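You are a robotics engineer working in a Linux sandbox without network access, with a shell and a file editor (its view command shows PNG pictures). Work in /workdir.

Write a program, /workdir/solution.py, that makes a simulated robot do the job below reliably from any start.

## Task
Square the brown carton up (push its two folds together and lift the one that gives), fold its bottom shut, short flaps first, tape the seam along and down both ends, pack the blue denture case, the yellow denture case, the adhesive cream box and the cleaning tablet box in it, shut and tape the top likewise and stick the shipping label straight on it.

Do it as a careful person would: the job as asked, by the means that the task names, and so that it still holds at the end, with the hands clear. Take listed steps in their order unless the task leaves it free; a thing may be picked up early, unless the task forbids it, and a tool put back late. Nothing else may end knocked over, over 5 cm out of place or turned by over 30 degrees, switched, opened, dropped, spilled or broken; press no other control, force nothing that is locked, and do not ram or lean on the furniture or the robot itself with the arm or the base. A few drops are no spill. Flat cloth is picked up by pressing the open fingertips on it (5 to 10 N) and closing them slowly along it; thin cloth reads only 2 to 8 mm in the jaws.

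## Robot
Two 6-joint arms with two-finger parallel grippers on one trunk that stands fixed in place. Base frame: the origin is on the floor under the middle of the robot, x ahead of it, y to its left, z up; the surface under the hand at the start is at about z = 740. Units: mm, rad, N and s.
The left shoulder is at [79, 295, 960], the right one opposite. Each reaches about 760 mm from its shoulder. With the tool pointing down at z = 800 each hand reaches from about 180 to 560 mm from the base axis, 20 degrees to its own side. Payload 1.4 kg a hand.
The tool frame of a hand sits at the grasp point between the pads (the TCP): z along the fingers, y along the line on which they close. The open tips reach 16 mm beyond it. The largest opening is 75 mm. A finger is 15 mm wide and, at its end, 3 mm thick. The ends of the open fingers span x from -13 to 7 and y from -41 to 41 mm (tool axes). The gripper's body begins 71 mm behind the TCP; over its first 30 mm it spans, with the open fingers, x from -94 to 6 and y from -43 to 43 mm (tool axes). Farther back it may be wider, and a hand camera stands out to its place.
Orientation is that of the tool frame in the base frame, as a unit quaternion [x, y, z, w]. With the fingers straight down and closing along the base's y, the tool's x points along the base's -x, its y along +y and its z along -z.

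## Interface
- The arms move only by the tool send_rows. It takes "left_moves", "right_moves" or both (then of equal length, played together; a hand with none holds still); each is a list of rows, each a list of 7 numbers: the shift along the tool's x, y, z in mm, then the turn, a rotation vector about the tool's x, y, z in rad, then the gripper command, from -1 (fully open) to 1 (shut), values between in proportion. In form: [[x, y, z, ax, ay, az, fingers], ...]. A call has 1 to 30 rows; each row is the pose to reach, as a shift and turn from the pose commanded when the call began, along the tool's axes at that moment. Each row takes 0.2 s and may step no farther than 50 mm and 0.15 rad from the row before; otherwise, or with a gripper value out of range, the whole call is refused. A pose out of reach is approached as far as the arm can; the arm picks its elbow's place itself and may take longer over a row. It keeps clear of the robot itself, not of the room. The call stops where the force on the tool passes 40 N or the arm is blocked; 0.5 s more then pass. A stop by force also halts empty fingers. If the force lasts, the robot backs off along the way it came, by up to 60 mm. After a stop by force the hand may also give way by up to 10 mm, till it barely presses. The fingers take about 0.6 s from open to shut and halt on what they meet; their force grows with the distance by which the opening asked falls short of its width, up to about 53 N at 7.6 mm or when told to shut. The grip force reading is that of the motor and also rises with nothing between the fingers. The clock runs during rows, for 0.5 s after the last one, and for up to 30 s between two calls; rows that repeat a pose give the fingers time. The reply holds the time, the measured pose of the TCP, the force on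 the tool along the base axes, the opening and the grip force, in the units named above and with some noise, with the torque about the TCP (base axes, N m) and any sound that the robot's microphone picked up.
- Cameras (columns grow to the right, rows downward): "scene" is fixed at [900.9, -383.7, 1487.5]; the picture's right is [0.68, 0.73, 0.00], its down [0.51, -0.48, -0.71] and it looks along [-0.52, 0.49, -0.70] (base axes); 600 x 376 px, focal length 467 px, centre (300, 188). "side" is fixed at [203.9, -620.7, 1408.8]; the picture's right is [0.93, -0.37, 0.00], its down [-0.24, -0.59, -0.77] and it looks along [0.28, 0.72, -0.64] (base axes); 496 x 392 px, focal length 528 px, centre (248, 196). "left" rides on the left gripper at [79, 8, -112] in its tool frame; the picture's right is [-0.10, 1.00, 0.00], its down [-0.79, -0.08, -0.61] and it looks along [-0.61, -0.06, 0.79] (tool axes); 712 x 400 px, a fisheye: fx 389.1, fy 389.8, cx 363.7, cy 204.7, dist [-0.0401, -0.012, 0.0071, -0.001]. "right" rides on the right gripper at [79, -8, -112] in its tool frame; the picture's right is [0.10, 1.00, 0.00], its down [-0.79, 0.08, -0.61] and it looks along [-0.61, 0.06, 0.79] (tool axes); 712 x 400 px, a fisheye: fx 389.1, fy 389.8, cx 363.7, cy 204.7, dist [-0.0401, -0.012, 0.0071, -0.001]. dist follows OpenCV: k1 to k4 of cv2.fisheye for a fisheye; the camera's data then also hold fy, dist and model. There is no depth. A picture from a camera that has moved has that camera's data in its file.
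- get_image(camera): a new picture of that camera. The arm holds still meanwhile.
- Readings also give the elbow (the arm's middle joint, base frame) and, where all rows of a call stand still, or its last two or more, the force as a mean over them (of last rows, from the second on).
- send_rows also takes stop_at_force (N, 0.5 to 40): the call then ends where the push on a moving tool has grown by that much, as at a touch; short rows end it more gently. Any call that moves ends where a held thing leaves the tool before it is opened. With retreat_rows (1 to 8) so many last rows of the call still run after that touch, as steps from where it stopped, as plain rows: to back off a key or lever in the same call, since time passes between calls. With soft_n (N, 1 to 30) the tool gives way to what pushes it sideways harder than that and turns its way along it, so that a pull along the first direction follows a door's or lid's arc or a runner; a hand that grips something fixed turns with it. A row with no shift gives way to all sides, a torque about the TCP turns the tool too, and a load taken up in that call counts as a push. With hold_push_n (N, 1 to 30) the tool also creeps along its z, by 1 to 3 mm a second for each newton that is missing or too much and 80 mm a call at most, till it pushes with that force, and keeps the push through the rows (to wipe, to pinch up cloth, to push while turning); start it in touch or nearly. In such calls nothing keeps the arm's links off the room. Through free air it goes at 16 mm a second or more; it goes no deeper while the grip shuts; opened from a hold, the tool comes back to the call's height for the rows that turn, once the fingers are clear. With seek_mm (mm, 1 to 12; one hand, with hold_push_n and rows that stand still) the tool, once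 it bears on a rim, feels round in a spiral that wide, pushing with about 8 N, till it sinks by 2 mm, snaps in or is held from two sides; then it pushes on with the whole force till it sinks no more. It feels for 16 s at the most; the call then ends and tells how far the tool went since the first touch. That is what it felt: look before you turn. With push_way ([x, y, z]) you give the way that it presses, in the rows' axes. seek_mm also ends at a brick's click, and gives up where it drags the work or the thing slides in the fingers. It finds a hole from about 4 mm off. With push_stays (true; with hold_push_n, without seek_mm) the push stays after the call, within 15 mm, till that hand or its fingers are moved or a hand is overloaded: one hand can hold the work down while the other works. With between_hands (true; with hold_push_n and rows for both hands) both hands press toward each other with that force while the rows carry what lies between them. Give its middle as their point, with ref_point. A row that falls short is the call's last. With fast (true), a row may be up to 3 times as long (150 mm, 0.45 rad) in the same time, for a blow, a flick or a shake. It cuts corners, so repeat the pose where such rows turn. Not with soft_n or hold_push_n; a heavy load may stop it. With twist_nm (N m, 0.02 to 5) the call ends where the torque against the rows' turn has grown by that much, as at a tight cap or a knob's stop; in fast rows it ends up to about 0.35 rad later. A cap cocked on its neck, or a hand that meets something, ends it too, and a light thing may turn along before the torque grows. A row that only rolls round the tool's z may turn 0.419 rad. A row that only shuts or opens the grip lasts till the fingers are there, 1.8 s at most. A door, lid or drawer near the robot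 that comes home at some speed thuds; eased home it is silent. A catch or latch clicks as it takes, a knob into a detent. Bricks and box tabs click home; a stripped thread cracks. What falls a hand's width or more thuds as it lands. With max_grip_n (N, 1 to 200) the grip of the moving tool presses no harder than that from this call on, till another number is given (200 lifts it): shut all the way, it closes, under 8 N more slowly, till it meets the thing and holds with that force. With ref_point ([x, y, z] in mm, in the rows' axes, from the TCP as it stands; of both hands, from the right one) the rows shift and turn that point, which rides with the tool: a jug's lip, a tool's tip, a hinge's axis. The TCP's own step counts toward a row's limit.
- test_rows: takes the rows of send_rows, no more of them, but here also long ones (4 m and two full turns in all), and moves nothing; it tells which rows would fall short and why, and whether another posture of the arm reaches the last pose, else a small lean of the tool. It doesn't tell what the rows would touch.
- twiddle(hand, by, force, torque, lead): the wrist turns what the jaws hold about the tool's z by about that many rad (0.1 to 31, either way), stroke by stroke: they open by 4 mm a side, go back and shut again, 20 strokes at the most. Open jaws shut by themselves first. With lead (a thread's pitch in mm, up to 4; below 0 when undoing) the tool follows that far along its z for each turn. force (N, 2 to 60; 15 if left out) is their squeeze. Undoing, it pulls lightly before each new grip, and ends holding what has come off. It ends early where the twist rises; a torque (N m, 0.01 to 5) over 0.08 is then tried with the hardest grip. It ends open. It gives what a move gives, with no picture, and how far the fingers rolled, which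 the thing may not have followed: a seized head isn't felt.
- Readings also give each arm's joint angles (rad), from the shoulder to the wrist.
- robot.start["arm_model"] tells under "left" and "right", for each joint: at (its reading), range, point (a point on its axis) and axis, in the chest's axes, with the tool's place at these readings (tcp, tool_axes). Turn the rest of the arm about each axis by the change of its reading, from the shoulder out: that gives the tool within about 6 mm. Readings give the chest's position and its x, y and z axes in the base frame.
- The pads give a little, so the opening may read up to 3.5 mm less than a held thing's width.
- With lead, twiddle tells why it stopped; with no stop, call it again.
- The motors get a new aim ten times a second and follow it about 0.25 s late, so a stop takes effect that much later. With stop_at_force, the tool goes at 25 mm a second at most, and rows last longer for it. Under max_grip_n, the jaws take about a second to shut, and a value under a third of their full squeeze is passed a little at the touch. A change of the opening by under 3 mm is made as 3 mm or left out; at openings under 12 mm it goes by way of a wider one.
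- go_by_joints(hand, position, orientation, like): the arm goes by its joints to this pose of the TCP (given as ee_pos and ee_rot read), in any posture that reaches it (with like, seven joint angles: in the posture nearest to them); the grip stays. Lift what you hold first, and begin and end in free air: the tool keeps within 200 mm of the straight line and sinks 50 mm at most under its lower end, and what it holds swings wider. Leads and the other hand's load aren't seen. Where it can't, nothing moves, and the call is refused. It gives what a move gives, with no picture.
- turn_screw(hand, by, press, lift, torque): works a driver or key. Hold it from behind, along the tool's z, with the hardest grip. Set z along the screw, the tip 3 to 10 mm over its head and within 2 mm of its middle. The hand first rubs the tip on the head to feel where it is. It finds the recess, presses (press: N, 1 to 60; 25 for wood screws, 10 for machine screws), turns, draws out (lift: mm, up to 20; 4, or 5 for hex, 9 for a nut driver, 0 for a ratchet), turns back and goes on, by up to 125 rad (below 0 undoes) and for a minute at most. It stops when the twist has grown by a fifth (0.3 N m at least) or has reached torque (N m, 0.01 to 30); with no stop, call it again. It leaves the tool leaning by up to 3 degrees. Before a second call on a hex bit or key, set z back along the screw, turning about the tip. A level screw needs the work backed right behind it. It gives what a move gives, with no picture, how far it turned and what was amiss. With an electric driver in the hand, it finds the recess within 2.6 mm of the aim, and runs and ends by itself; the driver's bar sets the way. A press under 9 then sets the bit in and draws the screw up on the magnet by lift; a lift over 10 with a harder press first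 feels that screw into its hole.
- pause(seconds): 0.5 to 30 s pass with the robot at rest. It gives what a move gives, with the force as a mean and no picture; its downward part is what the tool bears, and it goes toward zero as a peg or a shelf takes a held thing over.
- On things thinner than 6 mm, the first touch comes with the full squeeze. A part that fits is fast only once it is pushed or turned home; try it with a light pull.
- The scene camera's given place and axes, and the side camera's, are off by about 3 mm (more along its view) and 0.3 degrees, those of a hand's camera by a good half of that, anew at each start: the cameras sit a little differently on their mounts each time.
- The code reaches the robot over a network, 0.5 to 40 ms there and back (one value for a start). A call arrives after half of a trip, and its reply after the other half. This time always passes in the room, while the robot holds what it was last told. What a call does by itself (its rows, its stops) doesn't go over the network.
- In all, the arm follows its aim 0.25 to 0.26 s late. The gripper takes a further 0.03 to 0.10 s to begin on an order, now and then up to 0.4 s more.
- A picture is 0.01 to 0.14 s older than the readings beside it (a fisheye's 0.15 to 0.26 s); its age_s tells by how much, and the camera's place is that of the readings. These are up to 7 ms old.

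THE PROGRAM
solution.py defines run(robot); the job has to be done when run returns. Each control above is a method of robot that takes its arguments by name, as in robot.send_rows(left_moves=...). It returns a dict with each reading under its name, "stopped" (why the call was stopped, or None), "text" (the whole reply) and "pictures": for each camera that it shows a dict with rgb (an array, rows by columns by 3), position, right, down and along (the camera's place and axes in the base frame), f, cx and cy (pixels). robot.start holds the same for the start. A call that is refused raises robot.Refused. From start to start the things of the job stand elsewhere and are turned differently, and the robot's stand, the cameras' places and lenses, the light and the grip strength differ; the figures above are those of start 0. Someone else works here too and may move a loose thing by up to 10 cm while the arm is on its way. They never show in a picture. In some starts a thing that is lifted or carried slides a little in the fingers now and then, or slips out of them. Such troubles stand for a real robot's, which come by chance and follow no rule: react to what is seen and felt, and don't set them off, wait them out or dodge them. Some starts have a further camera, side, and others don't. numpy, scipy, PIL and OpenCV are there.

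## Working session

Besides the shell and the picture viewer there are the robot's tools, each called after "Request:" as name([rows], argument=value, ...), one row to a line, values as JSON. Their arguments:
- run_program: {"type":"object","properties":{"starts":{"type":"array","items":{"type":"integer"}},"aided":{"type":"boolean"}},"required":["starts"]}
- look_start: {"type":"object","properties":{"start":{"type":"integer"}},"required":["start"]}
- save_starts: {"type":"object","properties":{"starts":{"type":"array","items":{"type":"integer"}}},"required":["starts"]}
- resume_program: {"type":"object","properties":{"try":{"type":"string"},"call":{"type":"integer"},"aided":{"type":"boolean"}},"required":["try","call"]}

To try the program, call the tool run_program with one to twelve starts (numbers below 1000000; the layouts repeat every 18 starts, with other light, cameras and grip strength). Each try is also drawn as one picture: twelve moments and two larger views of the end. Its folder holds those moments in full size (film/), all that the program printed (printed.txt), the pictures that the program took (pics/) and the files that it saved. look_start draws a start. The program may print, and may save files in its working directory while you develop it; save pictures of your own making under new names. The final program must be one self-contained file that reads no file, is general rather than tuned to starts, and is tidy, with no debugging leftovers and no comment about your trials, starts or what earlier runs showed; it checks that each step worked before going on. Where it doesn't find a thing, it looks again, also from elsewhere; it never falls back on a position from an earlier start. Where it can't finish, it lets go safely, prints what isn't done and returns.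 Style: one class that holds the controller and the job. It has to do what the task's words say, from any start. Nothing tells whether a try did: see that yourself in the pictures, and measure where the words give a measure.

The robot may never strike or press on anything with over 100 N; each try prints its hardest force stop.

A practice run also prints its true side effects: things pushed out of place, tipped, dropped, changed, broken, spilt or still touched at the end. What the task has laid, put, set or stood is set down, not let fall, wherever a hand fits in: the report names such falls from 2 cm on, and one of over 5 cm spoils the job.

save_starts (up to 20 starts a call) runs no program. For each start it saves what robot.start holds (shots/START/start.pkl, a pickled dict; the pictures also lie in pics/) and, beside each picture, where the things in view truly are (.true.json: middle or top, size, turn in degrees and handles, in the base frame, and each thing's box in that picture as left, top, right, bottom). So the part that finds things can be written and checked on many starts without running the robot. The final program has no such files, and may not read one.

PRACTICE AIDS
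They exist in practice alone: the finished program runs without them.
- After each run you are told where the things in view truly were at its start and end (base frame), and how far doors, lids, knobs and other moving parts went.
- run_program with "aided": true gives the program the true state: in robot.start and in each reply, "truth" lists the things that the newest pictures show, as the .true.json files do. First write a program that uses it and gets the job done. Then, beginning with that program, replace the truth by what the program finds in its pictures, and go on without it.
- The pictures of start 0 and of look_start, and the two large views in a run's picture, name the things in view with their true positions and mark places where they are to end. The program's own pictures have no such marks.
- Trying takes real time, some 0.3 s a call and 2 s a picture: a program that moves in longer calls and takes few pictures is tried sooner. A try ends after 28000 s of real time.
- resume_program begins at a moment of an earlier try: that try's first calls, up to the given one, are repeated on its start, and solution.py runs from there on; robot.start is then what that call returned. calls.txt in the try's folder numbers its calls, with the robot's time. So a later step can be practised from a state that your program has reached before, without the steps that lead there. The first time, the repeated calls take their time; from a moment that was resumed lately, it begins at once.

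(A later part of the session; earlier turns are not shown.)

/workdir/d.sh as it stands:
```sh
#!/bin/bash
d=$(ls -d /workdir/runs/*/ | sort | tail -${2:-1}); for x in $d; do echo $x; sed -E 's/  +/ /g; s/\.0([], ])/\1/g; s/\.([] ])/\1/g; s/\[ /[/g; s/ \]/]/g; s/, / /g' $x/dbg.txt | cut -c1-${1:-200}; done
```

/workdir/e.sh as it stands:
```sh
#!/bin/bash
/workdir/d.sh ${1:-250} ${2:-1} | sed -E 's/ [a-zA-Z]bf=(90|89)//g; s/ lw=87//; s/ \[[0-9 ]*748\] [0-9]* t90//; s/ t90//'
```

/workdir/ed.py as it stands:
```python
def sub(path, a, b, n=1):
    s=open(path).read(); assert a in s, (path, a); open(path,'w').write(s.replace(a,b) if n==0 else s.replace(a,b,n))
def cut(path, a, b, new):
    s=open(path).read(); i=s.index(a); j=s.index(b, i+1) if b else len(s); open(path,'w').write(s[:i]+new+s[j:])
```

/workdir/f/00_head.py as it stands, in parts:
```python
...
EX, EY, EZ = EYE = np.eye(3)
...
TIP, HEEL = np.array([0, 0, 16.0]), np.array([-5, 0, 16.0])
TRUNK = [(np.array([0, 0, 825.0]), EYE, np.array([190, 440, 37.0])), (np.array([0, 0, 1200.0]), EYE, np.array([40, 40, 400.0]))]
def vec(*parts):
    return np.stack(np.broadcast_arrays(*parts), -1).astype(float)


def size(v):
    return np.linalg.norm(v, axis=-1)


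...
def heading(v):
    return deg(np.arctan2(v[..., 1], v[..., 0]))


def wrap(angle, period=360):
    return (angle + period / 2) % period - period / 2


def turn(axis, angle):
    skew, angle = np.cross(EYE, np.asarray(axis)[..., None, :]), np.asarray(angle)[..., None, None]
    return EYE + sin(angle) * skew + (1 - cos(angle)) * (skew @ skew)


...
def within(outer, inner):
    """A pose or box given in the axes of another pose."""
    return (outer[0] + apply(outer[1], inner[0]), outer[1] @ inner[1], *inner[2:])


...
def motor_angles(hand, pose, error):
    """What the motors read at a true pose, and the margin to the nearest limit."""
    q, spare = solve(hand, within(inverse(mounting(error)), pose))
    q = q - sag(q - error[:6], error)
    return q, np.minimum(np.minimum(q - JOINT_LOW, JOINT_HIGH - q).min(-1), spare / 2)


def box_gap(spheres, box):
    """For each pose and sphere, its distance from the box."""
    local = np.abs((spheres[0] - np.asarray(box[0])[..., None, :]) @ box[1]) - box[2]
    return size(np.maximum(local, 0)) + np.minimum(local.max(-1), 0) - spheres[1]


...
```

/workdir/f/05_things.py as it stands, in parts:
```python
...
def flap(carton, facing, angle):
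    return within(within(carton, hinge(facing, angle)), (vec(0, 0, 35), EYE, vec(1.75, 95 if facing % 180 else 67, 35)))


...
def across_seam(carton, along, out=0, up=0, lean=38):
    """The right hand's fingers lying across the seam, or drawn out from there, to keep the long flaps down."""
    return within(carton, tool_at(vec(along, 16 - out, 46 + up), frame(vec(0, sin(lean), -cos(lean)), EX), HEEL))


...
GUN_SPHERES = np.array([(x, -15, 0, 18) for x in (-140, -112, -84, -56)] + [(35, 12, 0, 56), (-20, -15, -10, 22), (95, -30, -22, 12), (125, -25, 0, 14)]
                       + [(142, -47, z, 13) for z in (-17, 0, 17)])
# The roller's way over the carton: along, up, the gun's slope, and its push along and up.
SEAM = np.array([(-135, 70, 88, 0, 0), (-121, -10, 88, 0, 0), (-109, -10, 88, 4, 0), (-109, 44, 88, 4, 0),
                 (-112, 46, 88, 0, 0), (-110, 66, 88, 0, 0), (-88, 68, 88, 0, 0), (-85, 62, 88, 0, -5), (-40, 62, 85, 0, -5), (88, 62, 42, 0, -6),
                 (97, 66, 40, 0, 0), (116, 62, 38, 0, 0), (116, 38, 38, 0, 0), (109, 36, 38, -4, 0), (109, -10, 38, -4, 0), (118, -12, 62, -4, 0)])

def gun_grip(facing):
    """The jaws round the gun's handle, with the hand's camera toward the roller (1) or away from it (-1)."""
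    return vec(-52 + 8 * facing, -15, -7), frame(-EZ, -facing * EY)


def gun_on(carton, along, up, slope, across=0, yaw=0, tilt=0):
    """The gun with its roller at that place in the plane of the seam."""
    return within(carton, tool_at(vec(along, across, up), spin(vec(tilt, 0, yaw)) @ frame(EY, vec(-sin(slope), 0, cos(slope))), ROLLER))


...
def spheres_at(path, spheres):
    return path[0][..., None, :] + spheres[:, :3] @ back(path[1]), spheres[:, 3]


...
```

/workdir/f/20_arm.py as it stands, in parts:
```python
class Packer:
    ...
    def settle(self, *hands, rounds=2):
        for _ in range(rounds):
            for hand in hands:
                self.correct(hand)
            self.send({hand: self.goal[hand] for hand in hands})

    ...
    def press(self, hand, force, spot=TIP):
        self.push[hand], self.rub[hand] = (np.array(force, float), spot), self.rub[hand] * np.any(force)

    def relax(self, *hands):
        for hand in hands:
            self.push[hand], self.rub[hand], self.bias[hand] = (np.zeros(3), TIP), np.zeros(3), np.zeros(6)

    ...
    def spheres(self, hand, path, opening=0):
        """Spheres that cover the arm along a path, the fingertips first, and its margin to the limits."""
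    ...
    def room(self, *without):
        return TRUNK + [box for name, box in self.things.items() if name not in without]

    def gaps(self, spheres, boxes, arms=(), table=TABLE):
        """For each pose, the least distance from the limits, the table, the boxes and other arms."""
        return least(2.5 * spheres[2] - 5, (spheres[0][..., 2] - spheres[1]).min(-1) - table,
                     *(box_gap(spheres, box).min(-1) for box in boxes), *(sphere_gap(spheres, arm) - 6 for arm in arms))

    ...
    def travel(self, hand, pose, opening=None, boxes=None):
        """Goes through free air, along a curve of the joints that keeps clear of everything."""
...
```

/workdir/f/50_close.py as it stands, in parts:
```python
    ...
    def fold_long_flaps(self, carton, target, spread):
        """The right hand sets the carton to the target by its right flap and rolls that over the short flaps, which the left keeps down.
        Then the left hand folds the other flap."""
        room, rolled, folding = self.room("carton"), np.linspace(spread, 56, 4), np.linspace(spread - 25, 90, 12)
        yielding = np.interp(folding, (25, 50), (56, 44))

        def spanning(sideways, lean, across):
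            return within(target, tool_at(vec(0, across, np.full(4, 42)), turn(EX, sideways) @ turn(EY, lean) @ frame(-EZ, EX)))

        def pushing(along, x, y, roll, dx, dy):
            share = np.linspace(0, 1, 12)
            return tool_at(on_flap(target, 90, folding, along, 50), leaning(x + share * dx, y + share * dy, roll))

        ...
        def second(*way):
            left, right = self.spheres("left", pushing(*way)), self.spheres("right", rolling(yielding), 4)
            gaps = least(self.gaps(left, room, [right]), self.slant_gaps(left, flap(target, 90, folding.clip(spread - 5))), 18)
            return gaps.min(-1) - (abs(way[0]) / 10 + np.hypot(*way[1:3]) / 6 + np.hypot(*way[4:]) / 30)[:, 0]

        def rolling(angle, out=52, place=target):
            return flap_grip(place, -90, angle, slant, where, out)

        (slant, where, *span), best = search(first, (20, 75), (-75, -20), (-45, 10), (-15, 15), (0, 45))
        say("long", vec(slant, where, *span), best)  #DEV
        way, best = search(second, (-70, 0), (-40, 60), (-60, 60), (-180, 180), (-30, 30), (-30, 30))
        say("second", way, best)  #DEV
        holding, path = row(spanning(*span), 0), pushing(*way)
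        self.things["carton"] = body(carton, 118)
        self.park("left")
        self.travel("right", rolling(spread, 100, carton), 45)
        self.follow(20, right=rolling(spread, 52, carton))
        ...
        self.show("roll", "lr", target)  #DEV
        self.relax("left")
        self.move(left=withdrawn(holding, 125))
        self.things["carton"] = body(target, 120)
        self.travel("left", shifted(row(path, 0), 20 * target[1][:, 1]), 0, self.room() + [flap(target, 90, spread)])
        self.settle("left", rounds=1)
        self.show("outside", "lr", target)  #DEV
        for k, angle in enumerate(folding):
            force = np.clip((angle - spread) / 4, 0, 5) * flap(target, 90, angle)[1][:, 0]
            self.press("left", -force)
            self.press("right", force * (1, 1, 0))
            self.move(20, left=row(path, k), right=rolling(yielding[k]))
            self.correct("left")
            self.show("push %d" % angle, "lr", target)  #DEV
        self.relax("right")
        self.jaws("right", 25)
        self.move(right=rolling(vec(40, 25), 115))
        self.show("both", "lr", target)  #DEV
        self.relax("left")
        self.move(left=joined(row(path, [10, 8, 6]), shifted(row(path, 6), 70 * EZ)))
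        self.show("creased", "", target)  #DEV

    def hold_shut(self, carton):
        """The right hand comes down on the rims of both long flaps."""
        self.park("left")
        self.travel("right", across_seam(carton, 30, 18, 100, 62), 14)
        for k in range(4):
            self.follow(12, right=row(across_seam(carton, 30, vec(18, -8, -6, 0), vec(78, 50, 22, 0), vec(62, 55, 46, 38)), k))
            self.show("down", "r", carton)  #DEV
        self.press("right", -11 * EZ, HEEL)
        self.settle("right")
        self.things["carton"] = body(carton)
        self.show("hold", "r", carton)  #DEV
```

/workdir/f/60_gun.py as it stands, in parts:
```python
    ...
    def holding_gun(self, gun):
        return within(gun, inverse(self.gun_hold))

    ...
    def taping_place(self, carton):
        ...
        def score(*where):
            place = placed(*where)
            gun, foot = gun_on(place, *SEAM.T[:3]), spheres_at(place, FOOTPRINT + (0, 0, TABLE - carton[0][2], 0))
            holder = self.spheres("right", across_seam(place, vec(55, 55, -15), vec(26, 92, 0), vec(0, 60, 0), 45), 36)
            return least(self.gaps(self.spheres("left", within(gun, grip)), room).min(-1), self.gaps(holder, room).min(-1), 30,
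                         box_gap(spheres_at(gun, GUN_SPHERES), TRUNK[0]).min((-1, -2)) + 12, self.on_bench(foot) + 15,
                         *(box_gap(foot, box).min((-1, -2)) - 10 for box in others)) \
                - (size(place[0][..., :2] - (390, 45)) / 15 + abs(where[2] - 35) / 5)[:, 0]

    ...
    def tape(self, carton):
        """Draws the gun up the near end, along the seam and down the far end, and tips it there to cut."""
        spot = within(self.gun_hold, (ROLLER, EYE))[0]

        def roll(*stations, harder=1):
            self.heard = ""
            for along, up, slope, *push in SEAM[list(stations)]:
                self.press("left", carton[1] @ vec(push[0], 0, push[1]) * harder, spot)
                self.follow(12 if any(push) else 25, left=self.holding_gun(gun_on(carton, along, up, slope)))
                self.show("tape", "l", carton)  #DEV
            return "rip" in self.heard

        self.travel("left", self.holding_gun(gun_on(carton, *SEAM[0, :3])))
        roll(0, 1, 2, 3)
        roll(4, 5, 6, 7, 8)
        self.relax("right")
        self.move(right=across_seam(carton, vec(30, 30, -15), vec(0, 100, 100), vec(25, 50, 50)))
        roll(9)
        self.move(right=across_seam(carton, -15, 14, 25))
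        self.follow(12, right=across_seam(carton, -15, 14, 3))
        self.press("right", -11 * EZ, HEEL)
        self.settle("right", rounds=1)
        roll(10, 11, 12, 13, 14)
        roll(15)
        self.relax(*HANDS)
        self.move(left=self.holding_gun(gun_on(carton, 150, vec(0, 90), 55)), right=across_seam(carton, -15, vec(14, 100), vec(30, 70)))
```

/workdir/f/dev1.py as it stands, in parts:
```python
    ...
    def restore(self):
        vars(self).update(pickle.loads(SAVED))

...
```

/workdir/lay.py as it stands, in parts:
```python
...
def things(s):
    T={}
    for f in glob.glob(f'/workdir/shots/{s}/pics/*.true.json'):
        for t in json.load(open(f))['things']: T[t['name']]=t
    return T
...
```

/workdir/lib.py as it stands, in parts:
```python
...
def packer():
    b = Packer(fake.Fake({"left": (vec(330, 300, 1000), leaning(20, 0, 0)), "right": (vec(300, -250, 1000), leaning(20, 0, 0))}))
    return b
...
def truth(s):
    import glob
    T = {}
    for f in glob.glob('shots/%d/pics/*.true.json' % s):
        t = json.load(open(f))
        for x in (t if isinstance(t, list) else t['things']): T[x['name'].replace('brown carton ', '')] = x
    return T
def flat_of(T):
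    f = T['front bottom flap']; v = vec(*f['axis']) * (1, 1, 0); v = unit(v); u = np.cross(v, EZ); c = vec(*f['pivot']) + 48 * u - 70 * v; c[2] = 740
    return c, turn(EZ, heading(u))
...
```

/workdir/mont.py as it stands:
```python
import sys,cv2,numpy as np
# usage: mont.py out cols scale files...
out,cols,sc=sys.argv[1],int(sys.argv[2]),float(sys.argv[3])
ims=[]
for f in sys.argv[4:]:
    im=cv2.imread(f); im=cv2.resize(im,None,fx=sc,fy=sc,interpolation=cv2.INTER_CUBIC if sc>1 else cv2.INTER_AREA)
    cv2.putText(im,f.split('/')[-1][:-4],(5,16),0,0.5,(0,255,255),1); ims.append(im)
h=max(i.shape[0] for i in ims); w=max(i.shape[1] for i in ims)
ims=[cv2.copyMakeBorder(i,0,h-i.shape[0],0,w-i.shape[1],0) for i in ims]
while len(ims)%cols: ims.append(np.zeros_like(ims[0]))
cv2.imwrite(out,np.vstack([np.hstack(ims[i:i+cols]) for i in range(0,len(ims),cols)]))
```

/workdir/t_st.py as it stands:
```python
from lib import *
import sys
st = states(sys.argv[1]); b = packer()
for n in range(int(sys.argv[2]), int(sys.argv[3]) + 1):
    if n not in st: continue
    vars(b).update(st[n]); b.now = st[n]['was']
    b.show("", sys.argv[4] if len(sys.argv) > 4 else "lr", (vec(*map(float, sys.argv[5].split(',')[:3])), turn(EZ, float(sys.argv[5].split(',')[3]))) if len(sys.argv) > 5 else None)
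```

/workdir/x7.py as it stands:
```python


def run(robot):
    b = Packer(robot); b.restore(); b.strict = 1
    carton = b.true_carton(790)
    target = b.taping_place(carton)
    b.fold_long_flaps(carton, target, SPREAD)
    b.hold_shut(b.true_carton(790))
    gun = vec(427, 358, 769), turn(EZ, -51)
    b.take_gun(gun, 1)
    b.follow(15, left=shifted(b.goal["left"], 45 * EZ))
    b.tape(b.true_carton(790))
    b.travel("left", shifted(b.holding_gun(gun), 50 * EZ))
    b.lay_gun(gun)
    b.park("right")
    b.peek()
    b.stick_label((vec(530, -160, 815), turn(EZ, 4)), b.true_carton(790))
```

```bash
cd /workdir && python3 - <<'EOF'
from ed import *
sub('f/50_close.py', '(-45, 10), (-15, 15), (0, 45))', '(-45, 10), (-4, 4), (0, 40))')
sub('f/50_close.py', 'np.clip((angle - spread) / 4, 0, 5) * flap(target, 90', 'np.interp(angle, (spread, 0, 20, 45), (0, 8, 8, 5.5)) * flap(target, 90')
sub('f/50_close.py', 'folding, along, 50)', 'folding, along, 54)')
sub('f/50_close.py', 'np.linspace(spread - 25, 90, 12)', 'np.linspace(spread - 20, 97, 12)')
sub('f/50_close.py', 'across_seam(carton, 30, 18, 100, 62), 14)\n        for k in range(4)', 'across_seam(carton, 30, 11, 100, 60), 14)\n        for k in range(4)')
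sub('f/50_close.py', 'vec(18, -8, -6, 0), vec(78, 50, 22, 0), vec(62, 55, 46, 38))', 'vec(-4, -32, -20, 0), vec(72, 60, 34, 0), vec(60, 56, 44, 38))')
sub('f/60_gun.py', "size(place[0][..., :2] - (390, 45)) / 15", "size(place[0][..., :2] - (410, 45)) / 15")
EOF
./m.sh x7.py 072 591; time python3 fake.py 341 47 39 790 2>&1 | grep -v -E "BLOCKED|tape|push| label" | tail -32 | cut -c1-170; cat > t_x.py <<'EOF'
from lib import *
b = packer(); b.restore(); room = b.room("carton"); grip = gun_grip(1)
for z in 790, 859:
  for x, y, psi in (391, 47, 27), (410, 47, 27), (410, 47, 15), (410, 80, 27), (410, 80, 35), (410, 110, 35), (430, 110, 30), (400, 130, 45):
    place = vec(x, y, z), turn(EZ, psi)
    gun = gun_on(place, *SEAM.T[:3]); q, m = motor_angles("left", within(gun, grip), b.error["left"])
    sp = b.spheres("left", within(gun, grip))
    holder = b.spheres("right", across_seam(place, vec(30, 30, -15), vec(11, 0, 0), vec(100, 0, 0), vec(60, 38, 38)), 36)
    print(z, x, y, psi, m.argmin(), m.min().round(), q[m.argmin()].round(), "room", [int(box_gap(sp, r).min()) for r in room], "gunbeam", int(box_gap(spheres_at(gun, GUN_SPHERES), TRUNK[0]).min()), "hold", b.gaps(holder, room).round())
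print(list(b.things))
EOF
python3 t_x.py
```

```text
station [ -7.  -64.7  27.3] [391.5  44.9 790. ] -0.1
long [ 75.  -62.3 -36.4   3.6  13.9] 9.0
second [  0.   14.4 -21.8   7.9  -1.8  -0.9] 13.6
gun width 20.0
travel left -33 [-8. 63. 28. 32. 43. 27. 19.]
label [26.5 35.  -0.   0.1] 14.7
rub [-7.   0.  -0.4] 22.7
7 s
790 391 47 27 1 10.0 [ 57.  -5. 165. -74.  84.   2.] room [2, 116, 244, 43, 1, 47] gunbeam -4 hold [53. 52. 51.]
790 410 47 27 1 13.0 [ 53.  -3. 162. -74.  80.   2.] room [16, 133, 230, 57, -17, 47] gunbeam 12 hold [30. 48. 55.]
790 410 47 15 1 9.0 [ 42.  -6. 166. -74.  57.   2.] room [27, 155, 206, 46, -44, 56] gunbeam 0 hold [20. 19. 14.]
790 410 80 27 1 7.0 [ 47.  -9. 168. -73.  74.   2.] room [16, 150, 242, 33, -19, 47] gunbeam 12 hold [21. 30. 44.]
790 410 80 35 1 11.0 [ 54.  -5. 164. -74.  89.   2.] room [13, 127, 228, 49, 10, 47] gunbeam 24 hold [-28.  -2.  54.]
790 410 110 35 1 6.0 [ 49. -11. 169. -72.  84.   2.] room [13, 143, 242, 26, 8, 47] gunbeam 24 hold [-40. -20.  36.]
790 430 110 30 1 7.0 [ 40.  -9. 168. -73.  70.   2.] room [33, 172, 239, 40, -24, 47] gunbeam 35 hold [-32. -22.  34.]
790 400 130 45 2 7.0 [ 52. -10. 168. -72.  97.   2.] room [6, 121, 239, 21, 58, 47] gunbeam 33 hold [-96. -62.  -7.]
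859 391 47 27 1 20.0 [ 57. -23. 155. -46.  84.   2.] room [68, 117, 281, 24, 10, 116] gunbeam 49 hold [19. 49. 51.]
859 410 47 27 1 22.0 [ 53. -20. 153. -48.  80.   2.] room [72, 134, 279, 37, -2, 116] gunbeam 58 hold [-4. 28. 55.]
859 410 47 15 11 14.0 [  3.  56.  52. -22.  18.  51.] room [77, 155, 247, 32, -14, 121] gunbeam 52 hold [20. 19. 15.]
859 410 80 27 1 18.0 [ 47. -28. 157. -44.  74.   2.] room [72, 151, 289, 19, -2, 116] gunbeam 58 hold [-5. 11. 44.]
859 410 80 35 1 20.0 [ 54. -22. 155. -46.  89.   2.] room [71, 128, 277, 30, 17, 116] gunbeam 66 hold [-51. -20.  34.]
859 410 110 35 1 17.0 [ 49. -30. 158. -43.  84.   2.] room [71, 144, 288, 13, 15, 116] gunbeam 66 hold [-62. -37.  17.]
859 430 110 30 1 17.0 [ 40. -28. 158. -44.  70.   2.] room [80, 173, 286, 28, -2, 116] gunbeam 73 hold [-55. -39.  15.]
859 400 130 45 2 17.0 [ 52. -29. 158. -43.  97.   2.] room [69, 122, 286, 13, 65, 116] gunbeam 72 hold [-117.  -78.  -25.]
['feeder', 'wall', 'leaflet', 'carton', 'gun']
real	0m7.784s
user	0m6.824s
sys	0m1.119s
```

Request:
resume_program(try="072_start5", call=591, aided=true)

```text
start 5: the program crashed; ended at 873 s after 105 calls; force stops 0; side effects: pk carton front top is still touched; pk gun is still touched; pk carton back top is still touched; picture: runs/077_start5/film.png
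truly, at the start (base frame, mm): blue denture case middle [568.0, 219.0, 758.0], turned -82.0 degrees; brown carton inside top [348.0, 178.0, 813.0], turned -86.0 degrees; yellow denture case middle [569.0, 84.0, 758.0], turned 11.0 degrees; adhesive cream box middle [366.0, -171.0, 752.0], turned 144.0 degrees; cleaning tablet box middle [573.0, -31.0, 757.0], turned -102.0 degrees; shipping label middle [530.0, -160.0, 815.0], turned -86.0 degrees; brown carton left bottom flap middle [308.0, 200.0, 748.0], turned to 0.0 degrees (shut 90.0, open 0.0); brown carton left wall middle [388.0, 206.0, 748.0], turned to 2.0 degrees (shut 90.0, open 0.0); brown carton front bottom flap middle [306.0, 175.0, 742.0], turned to 0.0 degrees (shut 90.0, open 0.0); brown carton left top flap middle [468.0, 211.0, 748.0], turned to 0.0 degrees (shut 90.0, open 0.0); brown carton front top flap middle [474.0, 187.0, 742.0], turned to 0.0 degrees (shut 90.0, open 0.0); brown carton back bottom flap middle [316.0, 35.0, 751.0], turned to 0.0 degrees (shut 90.0, open 0.0); brown carton back wall middle [400.0, 41.0, 751.0], turned to 178.0 degrees (shut 90.0, open 0.0); red tape gun middle [418.0, 395.0, 769.0], turned 9.0 degrees; brown carton right bottom flap middle [322.0, 10.0, 744.0], turned to -0.0 degrees (shut 90.0, open 0.0); brown carton right wall middle [402.0, 16.0, 744.0], turned to 2.0 degrees (shut 90.0, open 0.0)
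truly, at the end (base frame, mm): brown carton middle [380.0, 74.0, 790.0], turned 23.0 degrees; yellow denture case middle [403.0, -27.0, 765.0], turned 30.0 degrees; adhesive cream box middle [401.0, 7.0, 794.0], turned 110.0 degrees; cleaning tablet box middle [361.0, 27.0, 764.0], turned -151.0 degrees; shipping label middle [530.0, -160.0, 815.0], turned -86.0 degrees; brown carton front top flap middle [394.0, 41.0, 838.0], turned to 90.4 degrees (shut 90.0, open 0.0); brown carton right top flap middle [467.0, 31.0, 834.0], turned to 90.0 degrees (shut 90.0, open 0.0); brown carton back top flap middle [427.0, -24.0, 841.0], turned to 85.7 degrees (shut 90.0, open 0.0); red tape gun middle [271.0, -36.0, 956.0], turned 152.0 degrees; brown carton right wall middle [500.0, 46.0, 790.0], turned to 88.0 degrees (shut 90.0, open 0.0); brown carton left top flap middle [354.0, -14.0, 834.0], turned to 90.0 degrees (shut 90.0, open 0.0); brown carton back wall middle [440.0, -57.0, 790.0], turned to 92.0 degrees (shut 90.0, open 0.0); brown carton left bottom flap middle [354.0, -14.0, 745.0], turned to 89.7 degrees (shut 90.0, open 0.0); brown carton left wall middle [321.0, -29.0, 790.0], turned to 88.0 degrees (shut 90.0, open 0.0); label feeder middle [556.0, -158.0, 777.0], turned -86.0 degrees; carton leaflet middle [718.0, 204.0, 873.0], turned -86.0 degrees
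truly, parts that move: brown carton left bottom flap turns from 90 (shut) to 0 (open) degrees: 0 at the start, 0 to 89.8 on the way, 89.7 at the end; brown carton left wall turns from 90 (shut) to 0 (open) degrees: 2 at the start, 2 to 88 on the way, 88 at the end; brown carton front bottom flap turns from 90 (shut) to 0 (open) degrees: 0 at the start, 0 to 90.1 on the way, 90 at the end; brown carton left top flap turns from 90 (shut) to 0 (open) degrees: 0 at the start, 0 to 96.5 on the way, 90 at the end; brown carton front top flap turns from 90 (shut) to 0 (open) degrees: 0 at the start, -15.3 to 90.4 on the way, 90.4 at the end; brown carton back bottom flap turns from 90 (shut) to 0 (open) degrees: 0 at the start, 0 to 90.1 on the way, 90 at the end; brown carton back wall turns from 90 (shut) to 0 (open) degrees: 178 at the start, 91.9 to 178 on the way, 92 at the end; brown carton right bottom flap turns from 90 (shut) to 0 (open) degrees: -0 at the start, -0 to 89.8 on the way, 89.7 at the end
Traceback (most recent call last):
  File "solution.py", line 1122, in run
    b.tape(b.true_carton(790))
    ~~~~~~^^^^^^^^^^^^^^^^^^^^
  File "solution.py", line 936, in tape
    roll(4, 5, 6, 7, 8)
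    ~~~~^^^^^^^^^^^^^^^
  File "solution.py", line 930, in roll
    self.follow(12 if any(push) else 25, left=self.holding_gun(gun_on(carton, along, up, slope)))
    ~~~~~~~~~~~^^^^^^^^^^^^^^^^^^^^^^^^^^^^^^^^^^^^^^^^^^^^^^^^^^^^^^^^^^^^^^^^^^^^^^^^^^^^^^^^^^
  File "solution.py", line 472, in follow
    if getattr(self, "strict", 0) and "truth" in self.now and type(self.robot).__name__ != "Fake": self.show("", "lr"); self.peek(); raise SystemError("blocked")  #DEV
                                                                                                                                     ^^^^^^^^^^^^^^^^^^^^^^^^^^^^
SystemError: blocked
```

```bash
cd /workdir && ./e.sh | sed -E "s/'size.*'tilt'//; s/'foot_top_z'://" | grep -v -E "push (-|[5-8])|gripped b|set b"; cat > t_x.py <<'EOF'
from lib import *
for s in range(18):
    T = truth(s); f = flat_of(T); L = T.get('carton leaflet')
    print(s, f[0][:2].round(), round(heading(f[1][:, 0])), *([L['centre'], ((vec(*L['centre']) - f[0]) @ f[1]).round(), round(wrap(L['yaw'] - heading(f[1][:, 0]), 90)), L['size']] if L else []), [k for k in T if not any(w in k for w in ('flap', 'wall', 'case', 'box', 'label', 'gun', 'inside', 'carton'))])
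EOF
python3 t_x.py | sed 's/\.0//g'
```

```text
/workdir/runs/077_start5/
station [-7 -64.7 27.3] [391.5 44.9 790] -0.1
long [75 -63.2 -35.9 3.5 14.1] 9.4
second [0 15.1 -20.5 5.9 -3.9 -0.9] 13.6
612 shorts btf=-15 Ftf=-15 ltf=95 rtf=98 |l [1 12 43] e [1 -2 1] 0 F [-1 -1 -1]
624 roll btf=54 Ftf=-15 ltf=96 rtf=99 |l [0 13 42] e [0 -1 0] 0 F [-2 3 1] |r [-47 -28 74] e [1 2 0] 1 F [0 -2 0]
627 outside btf=55 Ftf=-15 ltf=85 rtf=88 |l [1 125 90] e [1 1 -1] 0 F [0 -1 -2] |r [-47 -29 75] e [1 2 0] 0 F [0 -1 0]
631 push 1 btf=55 ltf=85 rtf=88 [396 40 749] 25 |l [4 72 101] e [4 0 -1] 1 F [-1 -8 1] |r [-46 -35 76] e [2 -4 2] 1 F [0 7 -1]
632 push 13 btf=55 ltf=85 rtf=88 [398 34 749] 23 |l [5 65 100] e [5 5 -1] 2 F [-2 -9 -1] |r [-47 -40 77] e [1 -9 2] 3 F [0 8 -1]
633 push 25 btf=55 ltf=85 rtf=88 |l [6 58 99] e [6 8 1] 2 F [-3 -9 -2] |r [-48 -44 75] e [-1 -14 1] 4 F [0 8 0]
634 push 37 btf=53 Ftf=4 ltf=85 rtf=88 |l [2 45 93] e [2 5 0] 2 F [-3 -7 -1] |r [-52 -53 78] e [-4 -20 -1] 6 F [2 7 -1]
635 push 49 btf=47 Ftf=15 ltf=86 rtf=88 [401 19 749] 20 |l [-1 37 86] e [-1 6 0] 2 F [-3 -6 -1] |r [-52 -58 82] e [-4 -21 -1] 6 F [1 5 -1]
639 push 97 btf=46 Ftf=82 ltf=89 lw=88 rtf=88 |l [-5 9 55] e [-5 -7 11] 2 F [-1 -1 -7] |r [-52 -60 81] e [-4 -23 -1] 5 F [-1 2 0]
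641 both btf=30 Ftf=82 ltf=89 lw=88 rtf=88 |l [-5 9 55] e [-5 -7 11] 2 F [-1 -1 -7] |r [-47 -21 148] e [0 2 -1] 0 F [0 0 0]
642 creased btf=30 Ftf=45 ltf=88 lw=88 rtf=87
650 down btf=32 Ftf=45 ltf=88 lw=88 rtf=87 |r [31 22 125] e [1 0 3] 0 F [0 0 0]
653 down btf=47 Ftf=45 ltf=88 lw=88 rtf=88 [8 -63 0] |r [31 53 110] e [1 2 0] 0 F [-1 1 -1]
656 down btf=47 Ftf=46 ltf=88 lw=88 rtf=88 [8 -63 0] |r [30 50 100] e [0 10 17] 4 F [1 -2 -6]
660 down btf=85 Ftf=90 ltf=90 lw=88 rtf=90 |r [32 20 51] e [2 0 2] 1 F [0 -3 -9]
662 hold btf=85 Ftf=90 ltf=90 lw=88 rtf=90 |r [30 16 46] e [0 0 0] 0 F [0 -3 -20]
gun width 21.9
travel left -15 [15 44 48 51 50 48 28]
679 tape btf=85 Ftf=90 ltf=90 lw=88 rtf=90 |l [-132 -8 83] e [3 -8 13] 3 F [0 0 -1]
683 tape btf=85 Ftf=90 ltf=90 lw=88 rtf=90 |l [-121 -1 -8] e [0 -1 2] 0 F [0 -3 -4]
rip684 685 tape btf=85 Ftf=90 ltf=90 lw=88 rtf=90 |l [-108 0 -11] e [1 0 -1] 0 F [4 -1 -3]
TEXT 687 heard: snap rip
rip689 690 tape btf=85 Ftf=90 ltf=90 lw=88 rtf=90 |l [-103 -7 51] e [6 -7 7] 2 F [4 -2 -4]
691 tape btf=85 Ftf=90 ltf=90 lw=88 rtf=90 |l [-108 -5 51] e [4 -5 5] 1 F [0 -3 -4]
692 tape btf=85 Ftf=90 ltf=90 lw=88 rtf=90 |l [-109 4 61] e [1 4 -5] 1 F [0 -3 -5]
693 tape btf=85 Ftf=90 ltf=90 lw=88 rtf=90 |l [-89 0 69] e [-1 0 1] 0 F [0 -3 -4]
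BLOCKED 694 44.6
694 btf=85 Ftf=90 ltf=90 lw=88 rtf=90 |l [295 -4 811] e [-37 20 -41] 10 F [0 1 -2] |r [427 45 836] e [0 0 0] 0 F [1 -3 -20]
0 [464.  87.] -1 []
1 [447. 107.] 16 []
2 [352.  45.] -12 []
3 [363. 149.] 14 []
4 [479.  61.] -6 ['door lever']
5 [395. 111.] 4 []
6 [365. 193.] -3 []
7 [454.  29.] 13 ['door lever']
8 [403. 160.] 3 []
9 [483.  83.] 1 ['door lever']
10 [412.  31.] 2 []
11 [455. 143.] 6 []
12 [324. 321.] 31 ['door lever']
13 [414. 105.] 8 []
14 [408.  95.] 5 []
15 [310.  70.] 7 []
16 [416.  71.] -7 []
17 [417. -18.] -14 []
```

```bash
cd /workdir && python3 t_st.py 077 682 694 l 410.5,8.5,790,23 | sed -E 's/  +/ /g; s/^([0-9]+).*\|/\1/; s/\.([] ])/\1/g'; python3 mont.py v/a.png 3 1.0 shots/{15,2,3,12,6,17}/pics/*scene.png
```

```text
682l [-123 0 9] e [ 2 0 -1] 0 F [ 0 -1 -3]
683l [-121 0 -8] e [ 0 -1 2] 0 F [ 0 -3 -4]
684l [-108 0 -10] e [ 7 -1 0] 1 F [ 3 1 -1]
685l [-108 1 -11] e [ 1 0 -1] 0 F [ 4 -1 -3]
686l [-108 4 -4] e [ 1 3 -5] 1 F [ 4 -2 -3]
687l [-108 3 9] e [ 1 3 -2] 0 F [ 4 -4 -4]
688l [-108 3 21] e [ 1 3 -2] 0 F [ 4 -6 -5]
689l [-108 0 32] e [ 1 -1 -1] 1 F [ 4 -4 -4]
690l [-103 -7 51] e [ 6 -7 7] 2 F [ 4 -2 -4]
691l [-108 -4 51] e [ 4 -5 5] 1 F [ 0 -3 -4]
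692l [-109 5 61] e [ 1 4 -5] 1 F [ 0 -3 -5]
693l [-89 1 69] e [-1 0 1] 0 F [ 0 -3 -4]
694l [-111 33 21] e [-26 33 -41] 10 F [ 1 1 -2]
```

View /workdir/v/a.png

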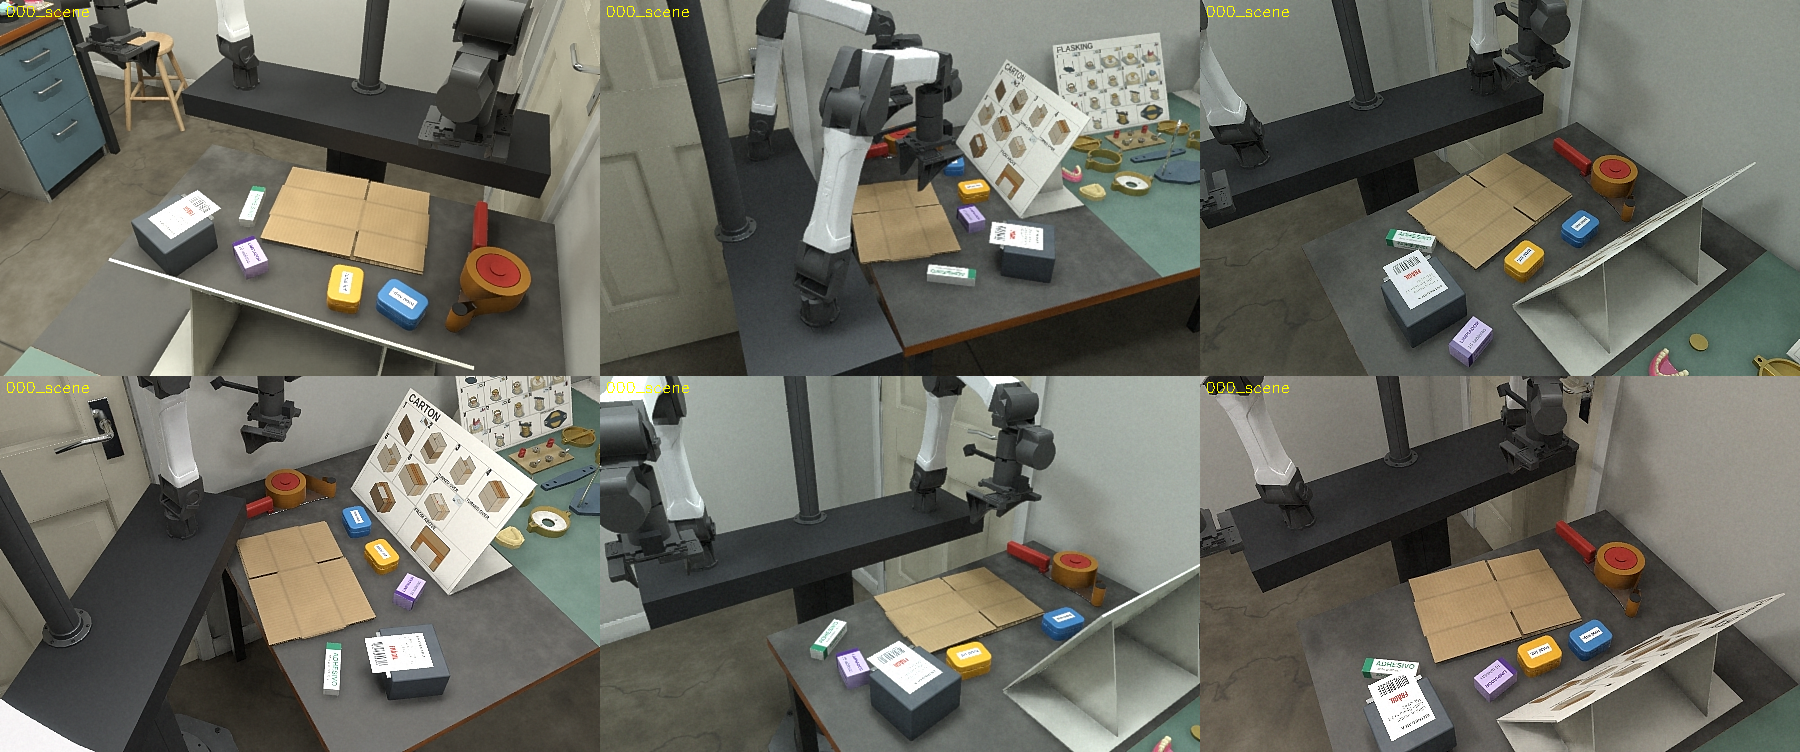

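```bash
cd /workdir && for r in 050 051 052 053 054 055; do echo == $r; grep -n -B3 -A1 -E "snap" runs/${r}_start5/dbg.txt | sed -E 's/  +/ /g; s/\.0([], ])/\1/g; s/\.([] ])/\1/g; s/\[ /[/g; s/ [a-zA-Z]+[fw]=-?[0-9]+//g; s/\|r.*//' | cut -c1-150 | head -24; done
```

```text
== 050
== 051
4-265 up [391, 21, 899] -147 t91 |l [-109.8 -1.6 15.6] e [-1.8 -1.6 0.6] 1.1 F [1.9 0.1 -1.3]
5-TEXT 267 heard: rip
6-270 touch 3 [392, 21, 899] -147 t91 |l [-109.9 -3.6 -4.2] e [-1.9 -3.6 5.8] 1.5 F [2.8 0.8 -1.4]
7:TEXT 272 heard: snap
8-275 up [392, 21, 899] -147 t91 |l [-108.7 -0.1 16.6] e [-0.7 -0.1 1.6] 1 F [2.4 -4.2 -4 ]
== 052
== 053
== 054
== 055
23-TEXT 354 heard: rip
24-355 wall [385, 30, 900] -147 t91 |l [107.8 -1.3 0.1] e [-1.2 -1.3 0.1] 0.8 F [-3.8 0.2 -3.5]
25-360 tip 45 [385, 30, 900] -147 t91 |l [106.7 1.4 -2.9] e [-2.3 1.4 -2.9] 1.4 F [-3.6 0.2 -0.5]
26:TEXT 363 heard: snap
27-363 tip 52 [385, 30, 900] -147 t91 |l [107.6 -1.9 2.3] e [-1.4 -1.9 2.3] 1 F [-3.3 0.7 0.4]
```

```bash
cd /workdir && for r in 051 052 053 054; do echo == $r; cat runs/${r}_start5/dbg.txt | sed -E 's/  +/ /g; s/\.0([], ])/\1/g; s/\.([] ])/\1/g; s/\[ /[/g; s/ [a-zA-Z]+[fw]=-?[0-9]+//g; s/\|r.*//; s/ \[[0-9, ]*\] -1[0-9]* t9.//; s/TEXT ([0-9]+) heard: /\1/' | cut -c1-90 | tr '\n' ';' | cut -c1-1500; echo; done; tail -22 runs/051_start5/solution.py | grep -v SAVED | cut -c1-200; sed -n '/^def run/,/^SAVED/p' runs/054_start5/solution.py | grep -v SAVED | cut -c1-200
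```

```text
== 051
bias [-2 8.4 4.8 2.7 0.1 0.8];259 near |l [-115.6 0.1 -9.6] e [-1.6 0.1 0.4] 0.1 F [0 1.4 -0.2];260 touch 2 |l [-110.6 0 -9.3] e [-2.6 0 0.7] 0.7 F [2.1 3.6 1.4];265 up |l [-109.8 -1.6 15.6] e [-1.8 -1.6 0.6] 1.1 F [1.9 0.1 -1.3];267rip;270 touch 3 |l [-109.9 -3.6 -4.2] e [-1.9 -3.6 5.8] 1.5 F [2.8 0.8 -1.4];272snap;275 up |l [-108.7 -0.1 16.6] e [-0.7 -0.1 1.6] 1 F [2.4 -4.2 -4 ];280 up |l [-109 -0.6 41.2] e [-1 -0.6 1.2] 1 F [2.6 -2.7 -3.1];[0.3 -0.4 0.4];

== 052
281 off |l [-129.4 -4.2 41.5] e [0.6 -4.2 1.5] 0.7 F [0.2 2.3 -0.1];284 off |l [-129.8 0.6 88.5] e [0.2 0.6 -1.5] 0.3 F [0.2 1 -1 ];289 off |l [-44.7 -0.9 90.4] e [0.3 -0.9 0.4] 0.4 F [0.1 1 -1.1];296 off |l [-130.2 0.2 90.7] e [-0.2 0.2 0.7] 0.2 F [-0.2 -2.2 -2.8];301 near |l [-118.1 42.4 -12.2] e [-2.1 2.4 -2.2] 0.7 F [-0.5 -4 -4 ];302 touch |l [-105.9 41.8 -11.4] e [2.1 1.8 -1.4] 1.4 F [3.8 -5.1 -4.8];304 up |l [-104.9 42.2 -3.8] e [3.1 2.2 -3.8] 1.4 F [3.7 -2.8 -2.8];306 up |l [-104.9 40.7 11.3] e [3.1 0.7 1.3] 1 F [3.4 -7.4 -6.2];308 up |l [-105 38.7 20.7] e [3 -1.3 0.7] 1.2 F [3.7 -3.5 -3.5];310 up |l [-104.8 39.3 31.2] e [3.2 -0.7 1.2] 1.2 F [3.7 -2.8 -3.1];312 up |l [-105.3 38.9 39.6] e [2.7 -1.1 -0.4] 1.1 F [3.9 -0.8 -1.7];313 off |l [-129 35.1 44.4] e [1 -4.9 4.4] 1.1 F [-0.4 -3.1 -3.8];316 off |l [-130.5 -1.5 87.5] e [-0.5 -1.5 -2.5] 0.1 F [0.2 2.7 0.4];321 off |l [-46.1 -1.5 90.1] e [-1.1 -1.5 0.1] 0.1 F [-0.1 -0.1 -1.6];328 off |l [-129.8 -1.9 92 ] e [0.2 -1.9 2 ] 0.4 F [-0.1 -1.7 -2.9];

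== 053
257 near |l [-116.3 0.1 -5.7] e [-0.3 0.1 -0.7] 0.3 F [-0.3 -0.4 -1.7]; [0 0 0] -152 90;259 touch |l [-109.4 0.4 -7.6] e [-1.4 0.4 -2.6] 0.3 F [3 2.9 0.7]; [0 2.1 1.9] -152 90;262 up |l [-109.3 1.7 11.5] e [-1.3 1.7 1.5] 0.4 F [2 -2.4 -3 ]; [0 0.5 0.9] -151 91;264 up |l [-109.4 1 26.2] e [-1.4 1 1.2] 0.3 F [2.3 -1.6 -2.1]; [-0 -0.3 0.5] -151 91;266 up |l [-109.4 -0.4 41.8] e [-1.4 -0.4 1.8] 0.4 F [2.4 -1.6 -2 ]; [0 0.3 0.9] -150 91;268 up48 |l [-105.6 -4.6 52.6] e [2.4 -4.6 4.6] 1.5 F [2.4 1.3 -0.9]; [0 1.7 1.2] -146 92;271 edge |l [-108 14 39] e [-4 14 -19] 3.6 F [2.6 1 -0.5]; [1 -0.6 1 ] -162 87;273 top |l [-108 18.8 36.5] e [-13 18.8 -25.5] 5.4 F [1.9 -1.9 -3.1]; [1.9 -4.3 0 ] -164 85;279 top t92 |l [-89.9 6.4 45.3] e [-19.9 6.4 -16.7] 4.1 F [7.3 0.5 0.7]; [6.7 -8.5 0 ] -156 87;280rip;283 top t91 |l [3.8 -10.9 68.2] e [48.8 -10.9 6.2] 9.3 F [1.1 0.4 -2.3]; [2.6 -5.3 0 ] -129 92;

== 054
265 up 88 2 |l [-108.7 -0.3 30.6] e [0.3 -0.3 0.6] 0.8 F [1.6 -1 -1.8];269rip;275 up 88 3 |l [-107.8 -0.1 29.8] e [1.2 -0.1 -0.2] 0.5 F [2.8 -0.6 -1.4];277rip;277 up |l [-105.1 -2.8 50.2] e [3.9 -2.8 6.2] 1.4 F [2.5 -1.7 -2.4];278 free |l [-112.3 -1.5 48.3] e [-0.3 -1.5 2.3] 1 F [0.1 -2.4 -3.6];281 free |l [-109.8 1.3 64.7] e [0.2 1.3 -1.3] 0.5 F [0 -1 -2.2];284 free |l [-86.9 1.9 66.4] e [1.1 1.9 -1.6] 0.4 F [0 -1.7 -2.3];287rip;287 top |l [-90.7 2.6 58.4] e [-2.7 2.6 -3.6] 1.1 F [0.1 -0.4 -5.7];291rip;295rip;298rip;298 top |l [-44.5 0.4 58.2] e [0.5 0.4 -3.8] 0.6 F [0.4 0.2 -5.4];[0.5 -0.6 0 ];


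def run(robot):
    b = Packer(robot); b.restore()
    carton = vec(388.2, 20.2, 859), turn(EZ, 33)
    X = carton[1][:, 0]
    spot = within(b.gun_hold, (ROLLER, EYE))[0]
    say("bias", b.bias["left"] * STIFFNESS * 10)
    def go(along, up, slope, force, tag, pic=()):
        b.press("left", force, spot)
        b.follow(8, left=b.holding_gun(gun_on(carton, along, up, slope)))
        b.show(tag, "l", carton)
        if pic: b.peek(*pic)
    go(-114, -10, 75, 0 * X, "near")
    for f in (2, 3, 4, 5, 6, 7.5):
        go(-108, -10, 75, f * X, "touch %s" % f)
        b.settle("left", rounds=1)
        go(-108, 15, 75, f * X, "up", ["side"])
        if "rip" in open("dbg.txt").read(): break
    go(-108, 40, 75, f * X, "up", ["side", "right"])
    say(b.rub["left"])

def run(robot):
    carton = vec(388.2, 20.2, 859), turn(EZ, 33)
    b, go = setup(robot, carton)
    for slope, f in ((88, 2), (88, 3), (98, 3), (75, 4.5), (75, 6), (75, 7.5)):
        go(-118, 5, slope, (0, 0), yaw=-4)
        go(-109, 5, slope, (f, 0), yaw=-4)
        b.settle("left", rounds=1)
        go(-109, 30, slope, (f, 0), "up %s %s" % (slope, f), yaw=-4)
        if heard("rip"): break
        go(-118, 30, slope, (0, 0), yaw=-4)
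    go(-109, 44, slope, (f, 0), "up", yaw=-4)
    go(-112, 46, slope, (0, 0), "free", yaw=-4)
    go(-110, 66, slope, (0, 0), "free", step=8)
    go(-88, 68, slope, (0, 0), "free", ["side", "right"], step=8)
    go(-88, 62, slope, (0, -5), "top")
    go(-45, 62, 75, (0, -5), "top", ["side", "right"])
    say(b.rub["left"] @ carton[1])
```

```bash
cd /workdir && python3 - <<'EOF'
from ed import *
sub('f/50_close.py', 'np.interp(folding, (25, 50), (56, 44))', 'np.interp(folding, (-5, 15, 35), (60, 52, 43))')
sub('f/50_close.py', 'np.linspace(spread, 56, 4)', 'np.linspace(spread, 60, 4)')
sub('f/50_close.py', 'np.interp(angle, (spread, 0, 20, 45), (0, 8, 8, 5.5))', 'np.clip((angle - spread) / 2, 0, 6)')
sub('f/50_close.py', '''        self.press("right", -11 * EZ, HEEL)
        self.settle("right")
        self.things''', '''        self.relax("right")
        self.press("right", -11 * EZ, HEEL)
        self.settle("right")
        self.things''')
cut('f/05_things.py', 'SEAM = np.array', 'def gun_grip', '''SEAM = np.array([(-135, 70, 82, 0, 0), (-116, -20, 82, 0, 0), (-109, -10, 82, 1.5, 0), (-109, 42, 88, 4.5, 0),
                 (-112, 46, 88, 0, 0), (-110, 68, 88, 0, 0), (-86, 68, 88, 0, 0), (-76, 61, 88, 0, -1), (-40, 62, 85, 0, -5), (86, 62, 42, 0, -6),
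                 (97, 66, 40, 0, 0), (116, 62, 38, 0, 0), (116, 40, 38, 0, 0), (109, 30, 38, -1.5, 0), (109, -10, 38, -4.5, 0), (112, -14, 62, -4, 0)])


''')
sub('f/60_gun.py', '''        self.travel("left", self.holding_gun(gun_on(carton, *SEAM[0, :3])))
        roll(0, 1, 2, 3)''', '''        self.travel("left", self.holding_gun(gun_on(carton, *SEAM[0, :3])))
        self.settle("left", rounds=1)
        roll(1, 2, 3)''')
sub('x7.py', 'b.strict = 1\n', '''b.strict = 1
    b.things["leaflet"] = within(b.bench, within((vec(329, 70, 133), turn(EY, 35)), (vec(100, 0, 0), EYE, vec(115, 260, 170))))
''')
EOF
./m.sh x7.py 072 591; time python3 fake.py 341 47 39 790 2>&1 | grep -v -E "BLOCKED|tape|push| label" | tail -32 | cut -c1-170
```

```text
station [ 10.8 -65.7  21.2] [409.3  45.2 790. ] 16.9
long [ 75.  -61.8 -33.5   3.4  18.6] 9.0
second [ -0.9  13.7 -22.4  -5.5  -1.2  -1.4] 13.5
gun width 20.0
travel left -29 [-8. 32. 41. 40. 38. 31. 22.]
label [26.5 35.  -0.   0.1] 14.7
rub [-7.   0.  -0.4] 22.7
7 s
real	0m7.800s
user	0m6.754s
sys	0m1.205s
```

Request:
resume_program(try="072_start5", call=591, aided=true)

```text
start 5: the program ran to its end; ended at 1010 s after 243 calls; force stops 0; side effects: none; picture: runs/078_start5/film.png
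truly, at the start (base frame, mm): blue denture case middle [568.0, 219.0, 758.0], turned -82.0 degrees; brown carton inside top [348.0, 178.0, 813.0], turned -86.0 degrees; yellow denture case middle [569.0, 84.0, 758.0], turned 11.0 degrees; adhesive cream box middle [366.0, -171.0, 752.0], turned 144.0 degrees; cleaning tablet box middle [573.0, -31.0, 757.0], turned -102.0 degrees; shipping label middle [530.0, -160.0, 815.0], turned -86.0 degrees; brown carton left bottom flap middle [308.0, 200.0, 748.0], turned to 0.0 degrees (shut 90.0, open 0.0); brown carton left wall middle [388.0, 206.0, 748.0], turned to 2.0 degrees (shut 90.0, open 0.0); brown carton front bottom flap middle [306.0, 175.0, 742.0], turned to 0.0 degrees (shut 90.0, open 0.0); brown carton left top flap middle [468.0, 211.0, 748.0], turned to 0.0 degrees (shut 90.0, open 0.0); brown carton front top flap middle [474.0, 187.0, 742.0], turned to 0.0 degrees (shut 90.0, open 0.0); brown carton back bottom flap middle [316.0, 35.0, 751.0], turned to 0.0 degrees (shut 90.0, open 0.0); brown carton back wall middle [400.0, 41.0, 751.0], turned to 178.0 degrees (shut 90.0, open 0.0); red tape gun middle [418.0, 395.0, 769.0], turned 9.0 degrees; brown carton right bottom flap middle [322.0, 10.0, 744.0], turned to -0.0 degrees (shut 90.0, open 0.0); brown carton right wall middle [402.0, 16.0, 744.0], turned to 2.0 degrees (shut 90.0, open 0.0)
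truly, at the end (base frame, mm): brown carton middle [395.0, 81.0, 790.0], turned 9.0 degrees; yellow denture case middle [393.0, -21.0, 765.0], turned 17.0 degrees; adhesive cream box middle [399.0, 12.0, 794.0], turned 97.0 degrees; cleaning tablet box middle [365.0, 41.0, 764.0], turned -165.0 degrees; shipping label middle [414.0, 10.0, 840.0], turned -81.0 degrees; red tape gun middle [427.0, 359.0, 769.0], turned -51.0 degrees; door lever middle [9.0, 511.0, 1021.0], turned to -0.0 degrees (shut 0.0, open 40.0); brown carton front top flap middle [400.0, 46.0, 838.0], turned to 90.3 degrees (shut 90.0, open 0.0); brown carton back top flap middle [415.0, -25.0, 838.0], turned to 90.2 degrees (shut 90.0, open 0.0); brown carton back wall middle [421.0, -60.0, 790.0], turned to 91.9 degrees (shut 90.0, open 0.0); brown carton left top flap middle [347.0, 2.0, 834.0], turned to 89.9 degrees (shut 90.0, open 0.0); label feeder middle [556.0, -158.0, 777.0], turned -86.0 degrees; brown carton left wall middle [312.0, -4.0, 790.0], turned to 88.1 degrees (shut 90.0, open 0.0); brown carton right top flap middle [468.0, 19.0, 834.0], turned to 89.9 degrees (shut 90.0, open 0.0); brown carton left bottom flap middle [347.0, 2.0, 745.0], turned to 89.7 degrees (shut 90.0, open 0.0); brown carton right wall middle [503.0, 25.0, 790.0], turned to 88.1 degrees (shut 90.0, open 0.0)
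truly, parts that move: brown carton left bottom flap turns from 90 (shut) to 0 (open) degrees: 0 at the start, 0 to 89.8 on the way, 89.7 at the end; brown carton left wall turns from 90 (shut) to 0 (open) degrees: 2 at the start, 2 to 88.1 on the way, 88.1 at the end; brown carton front bottom flap turns from 90 (shut) to 0 (open) degrees: 0 at the start, 0 to 90.1 on the way, 90 at the end; brown carton left top flap turns from 90 (shut) to 0 (open) degrees: 0 at the start, 0 to 97.3 on the way, 89.9 at the end; brown carton front top flap turns from 90 (shut) to 0 (open) degrees: 0 at the start, -15.3 to 90.3 on the way, 90.3 at the end; brown carton back bottom flap turns from 90 (shut) to 0 (open) degrees: 0 at the start, 0 to 90.1 on the way, 90 at the end; brown carton back wall turns from 90 (shut) to 0 (open) degrees: 178 at the start, 91.9 to 178 on the way, 91.9 at the end; brown carton right bottom flap turns from 90 (shut) to 0 (open) degrees: -0 at the start, -0 to 89.8 on the way, 89.7 at the end
```

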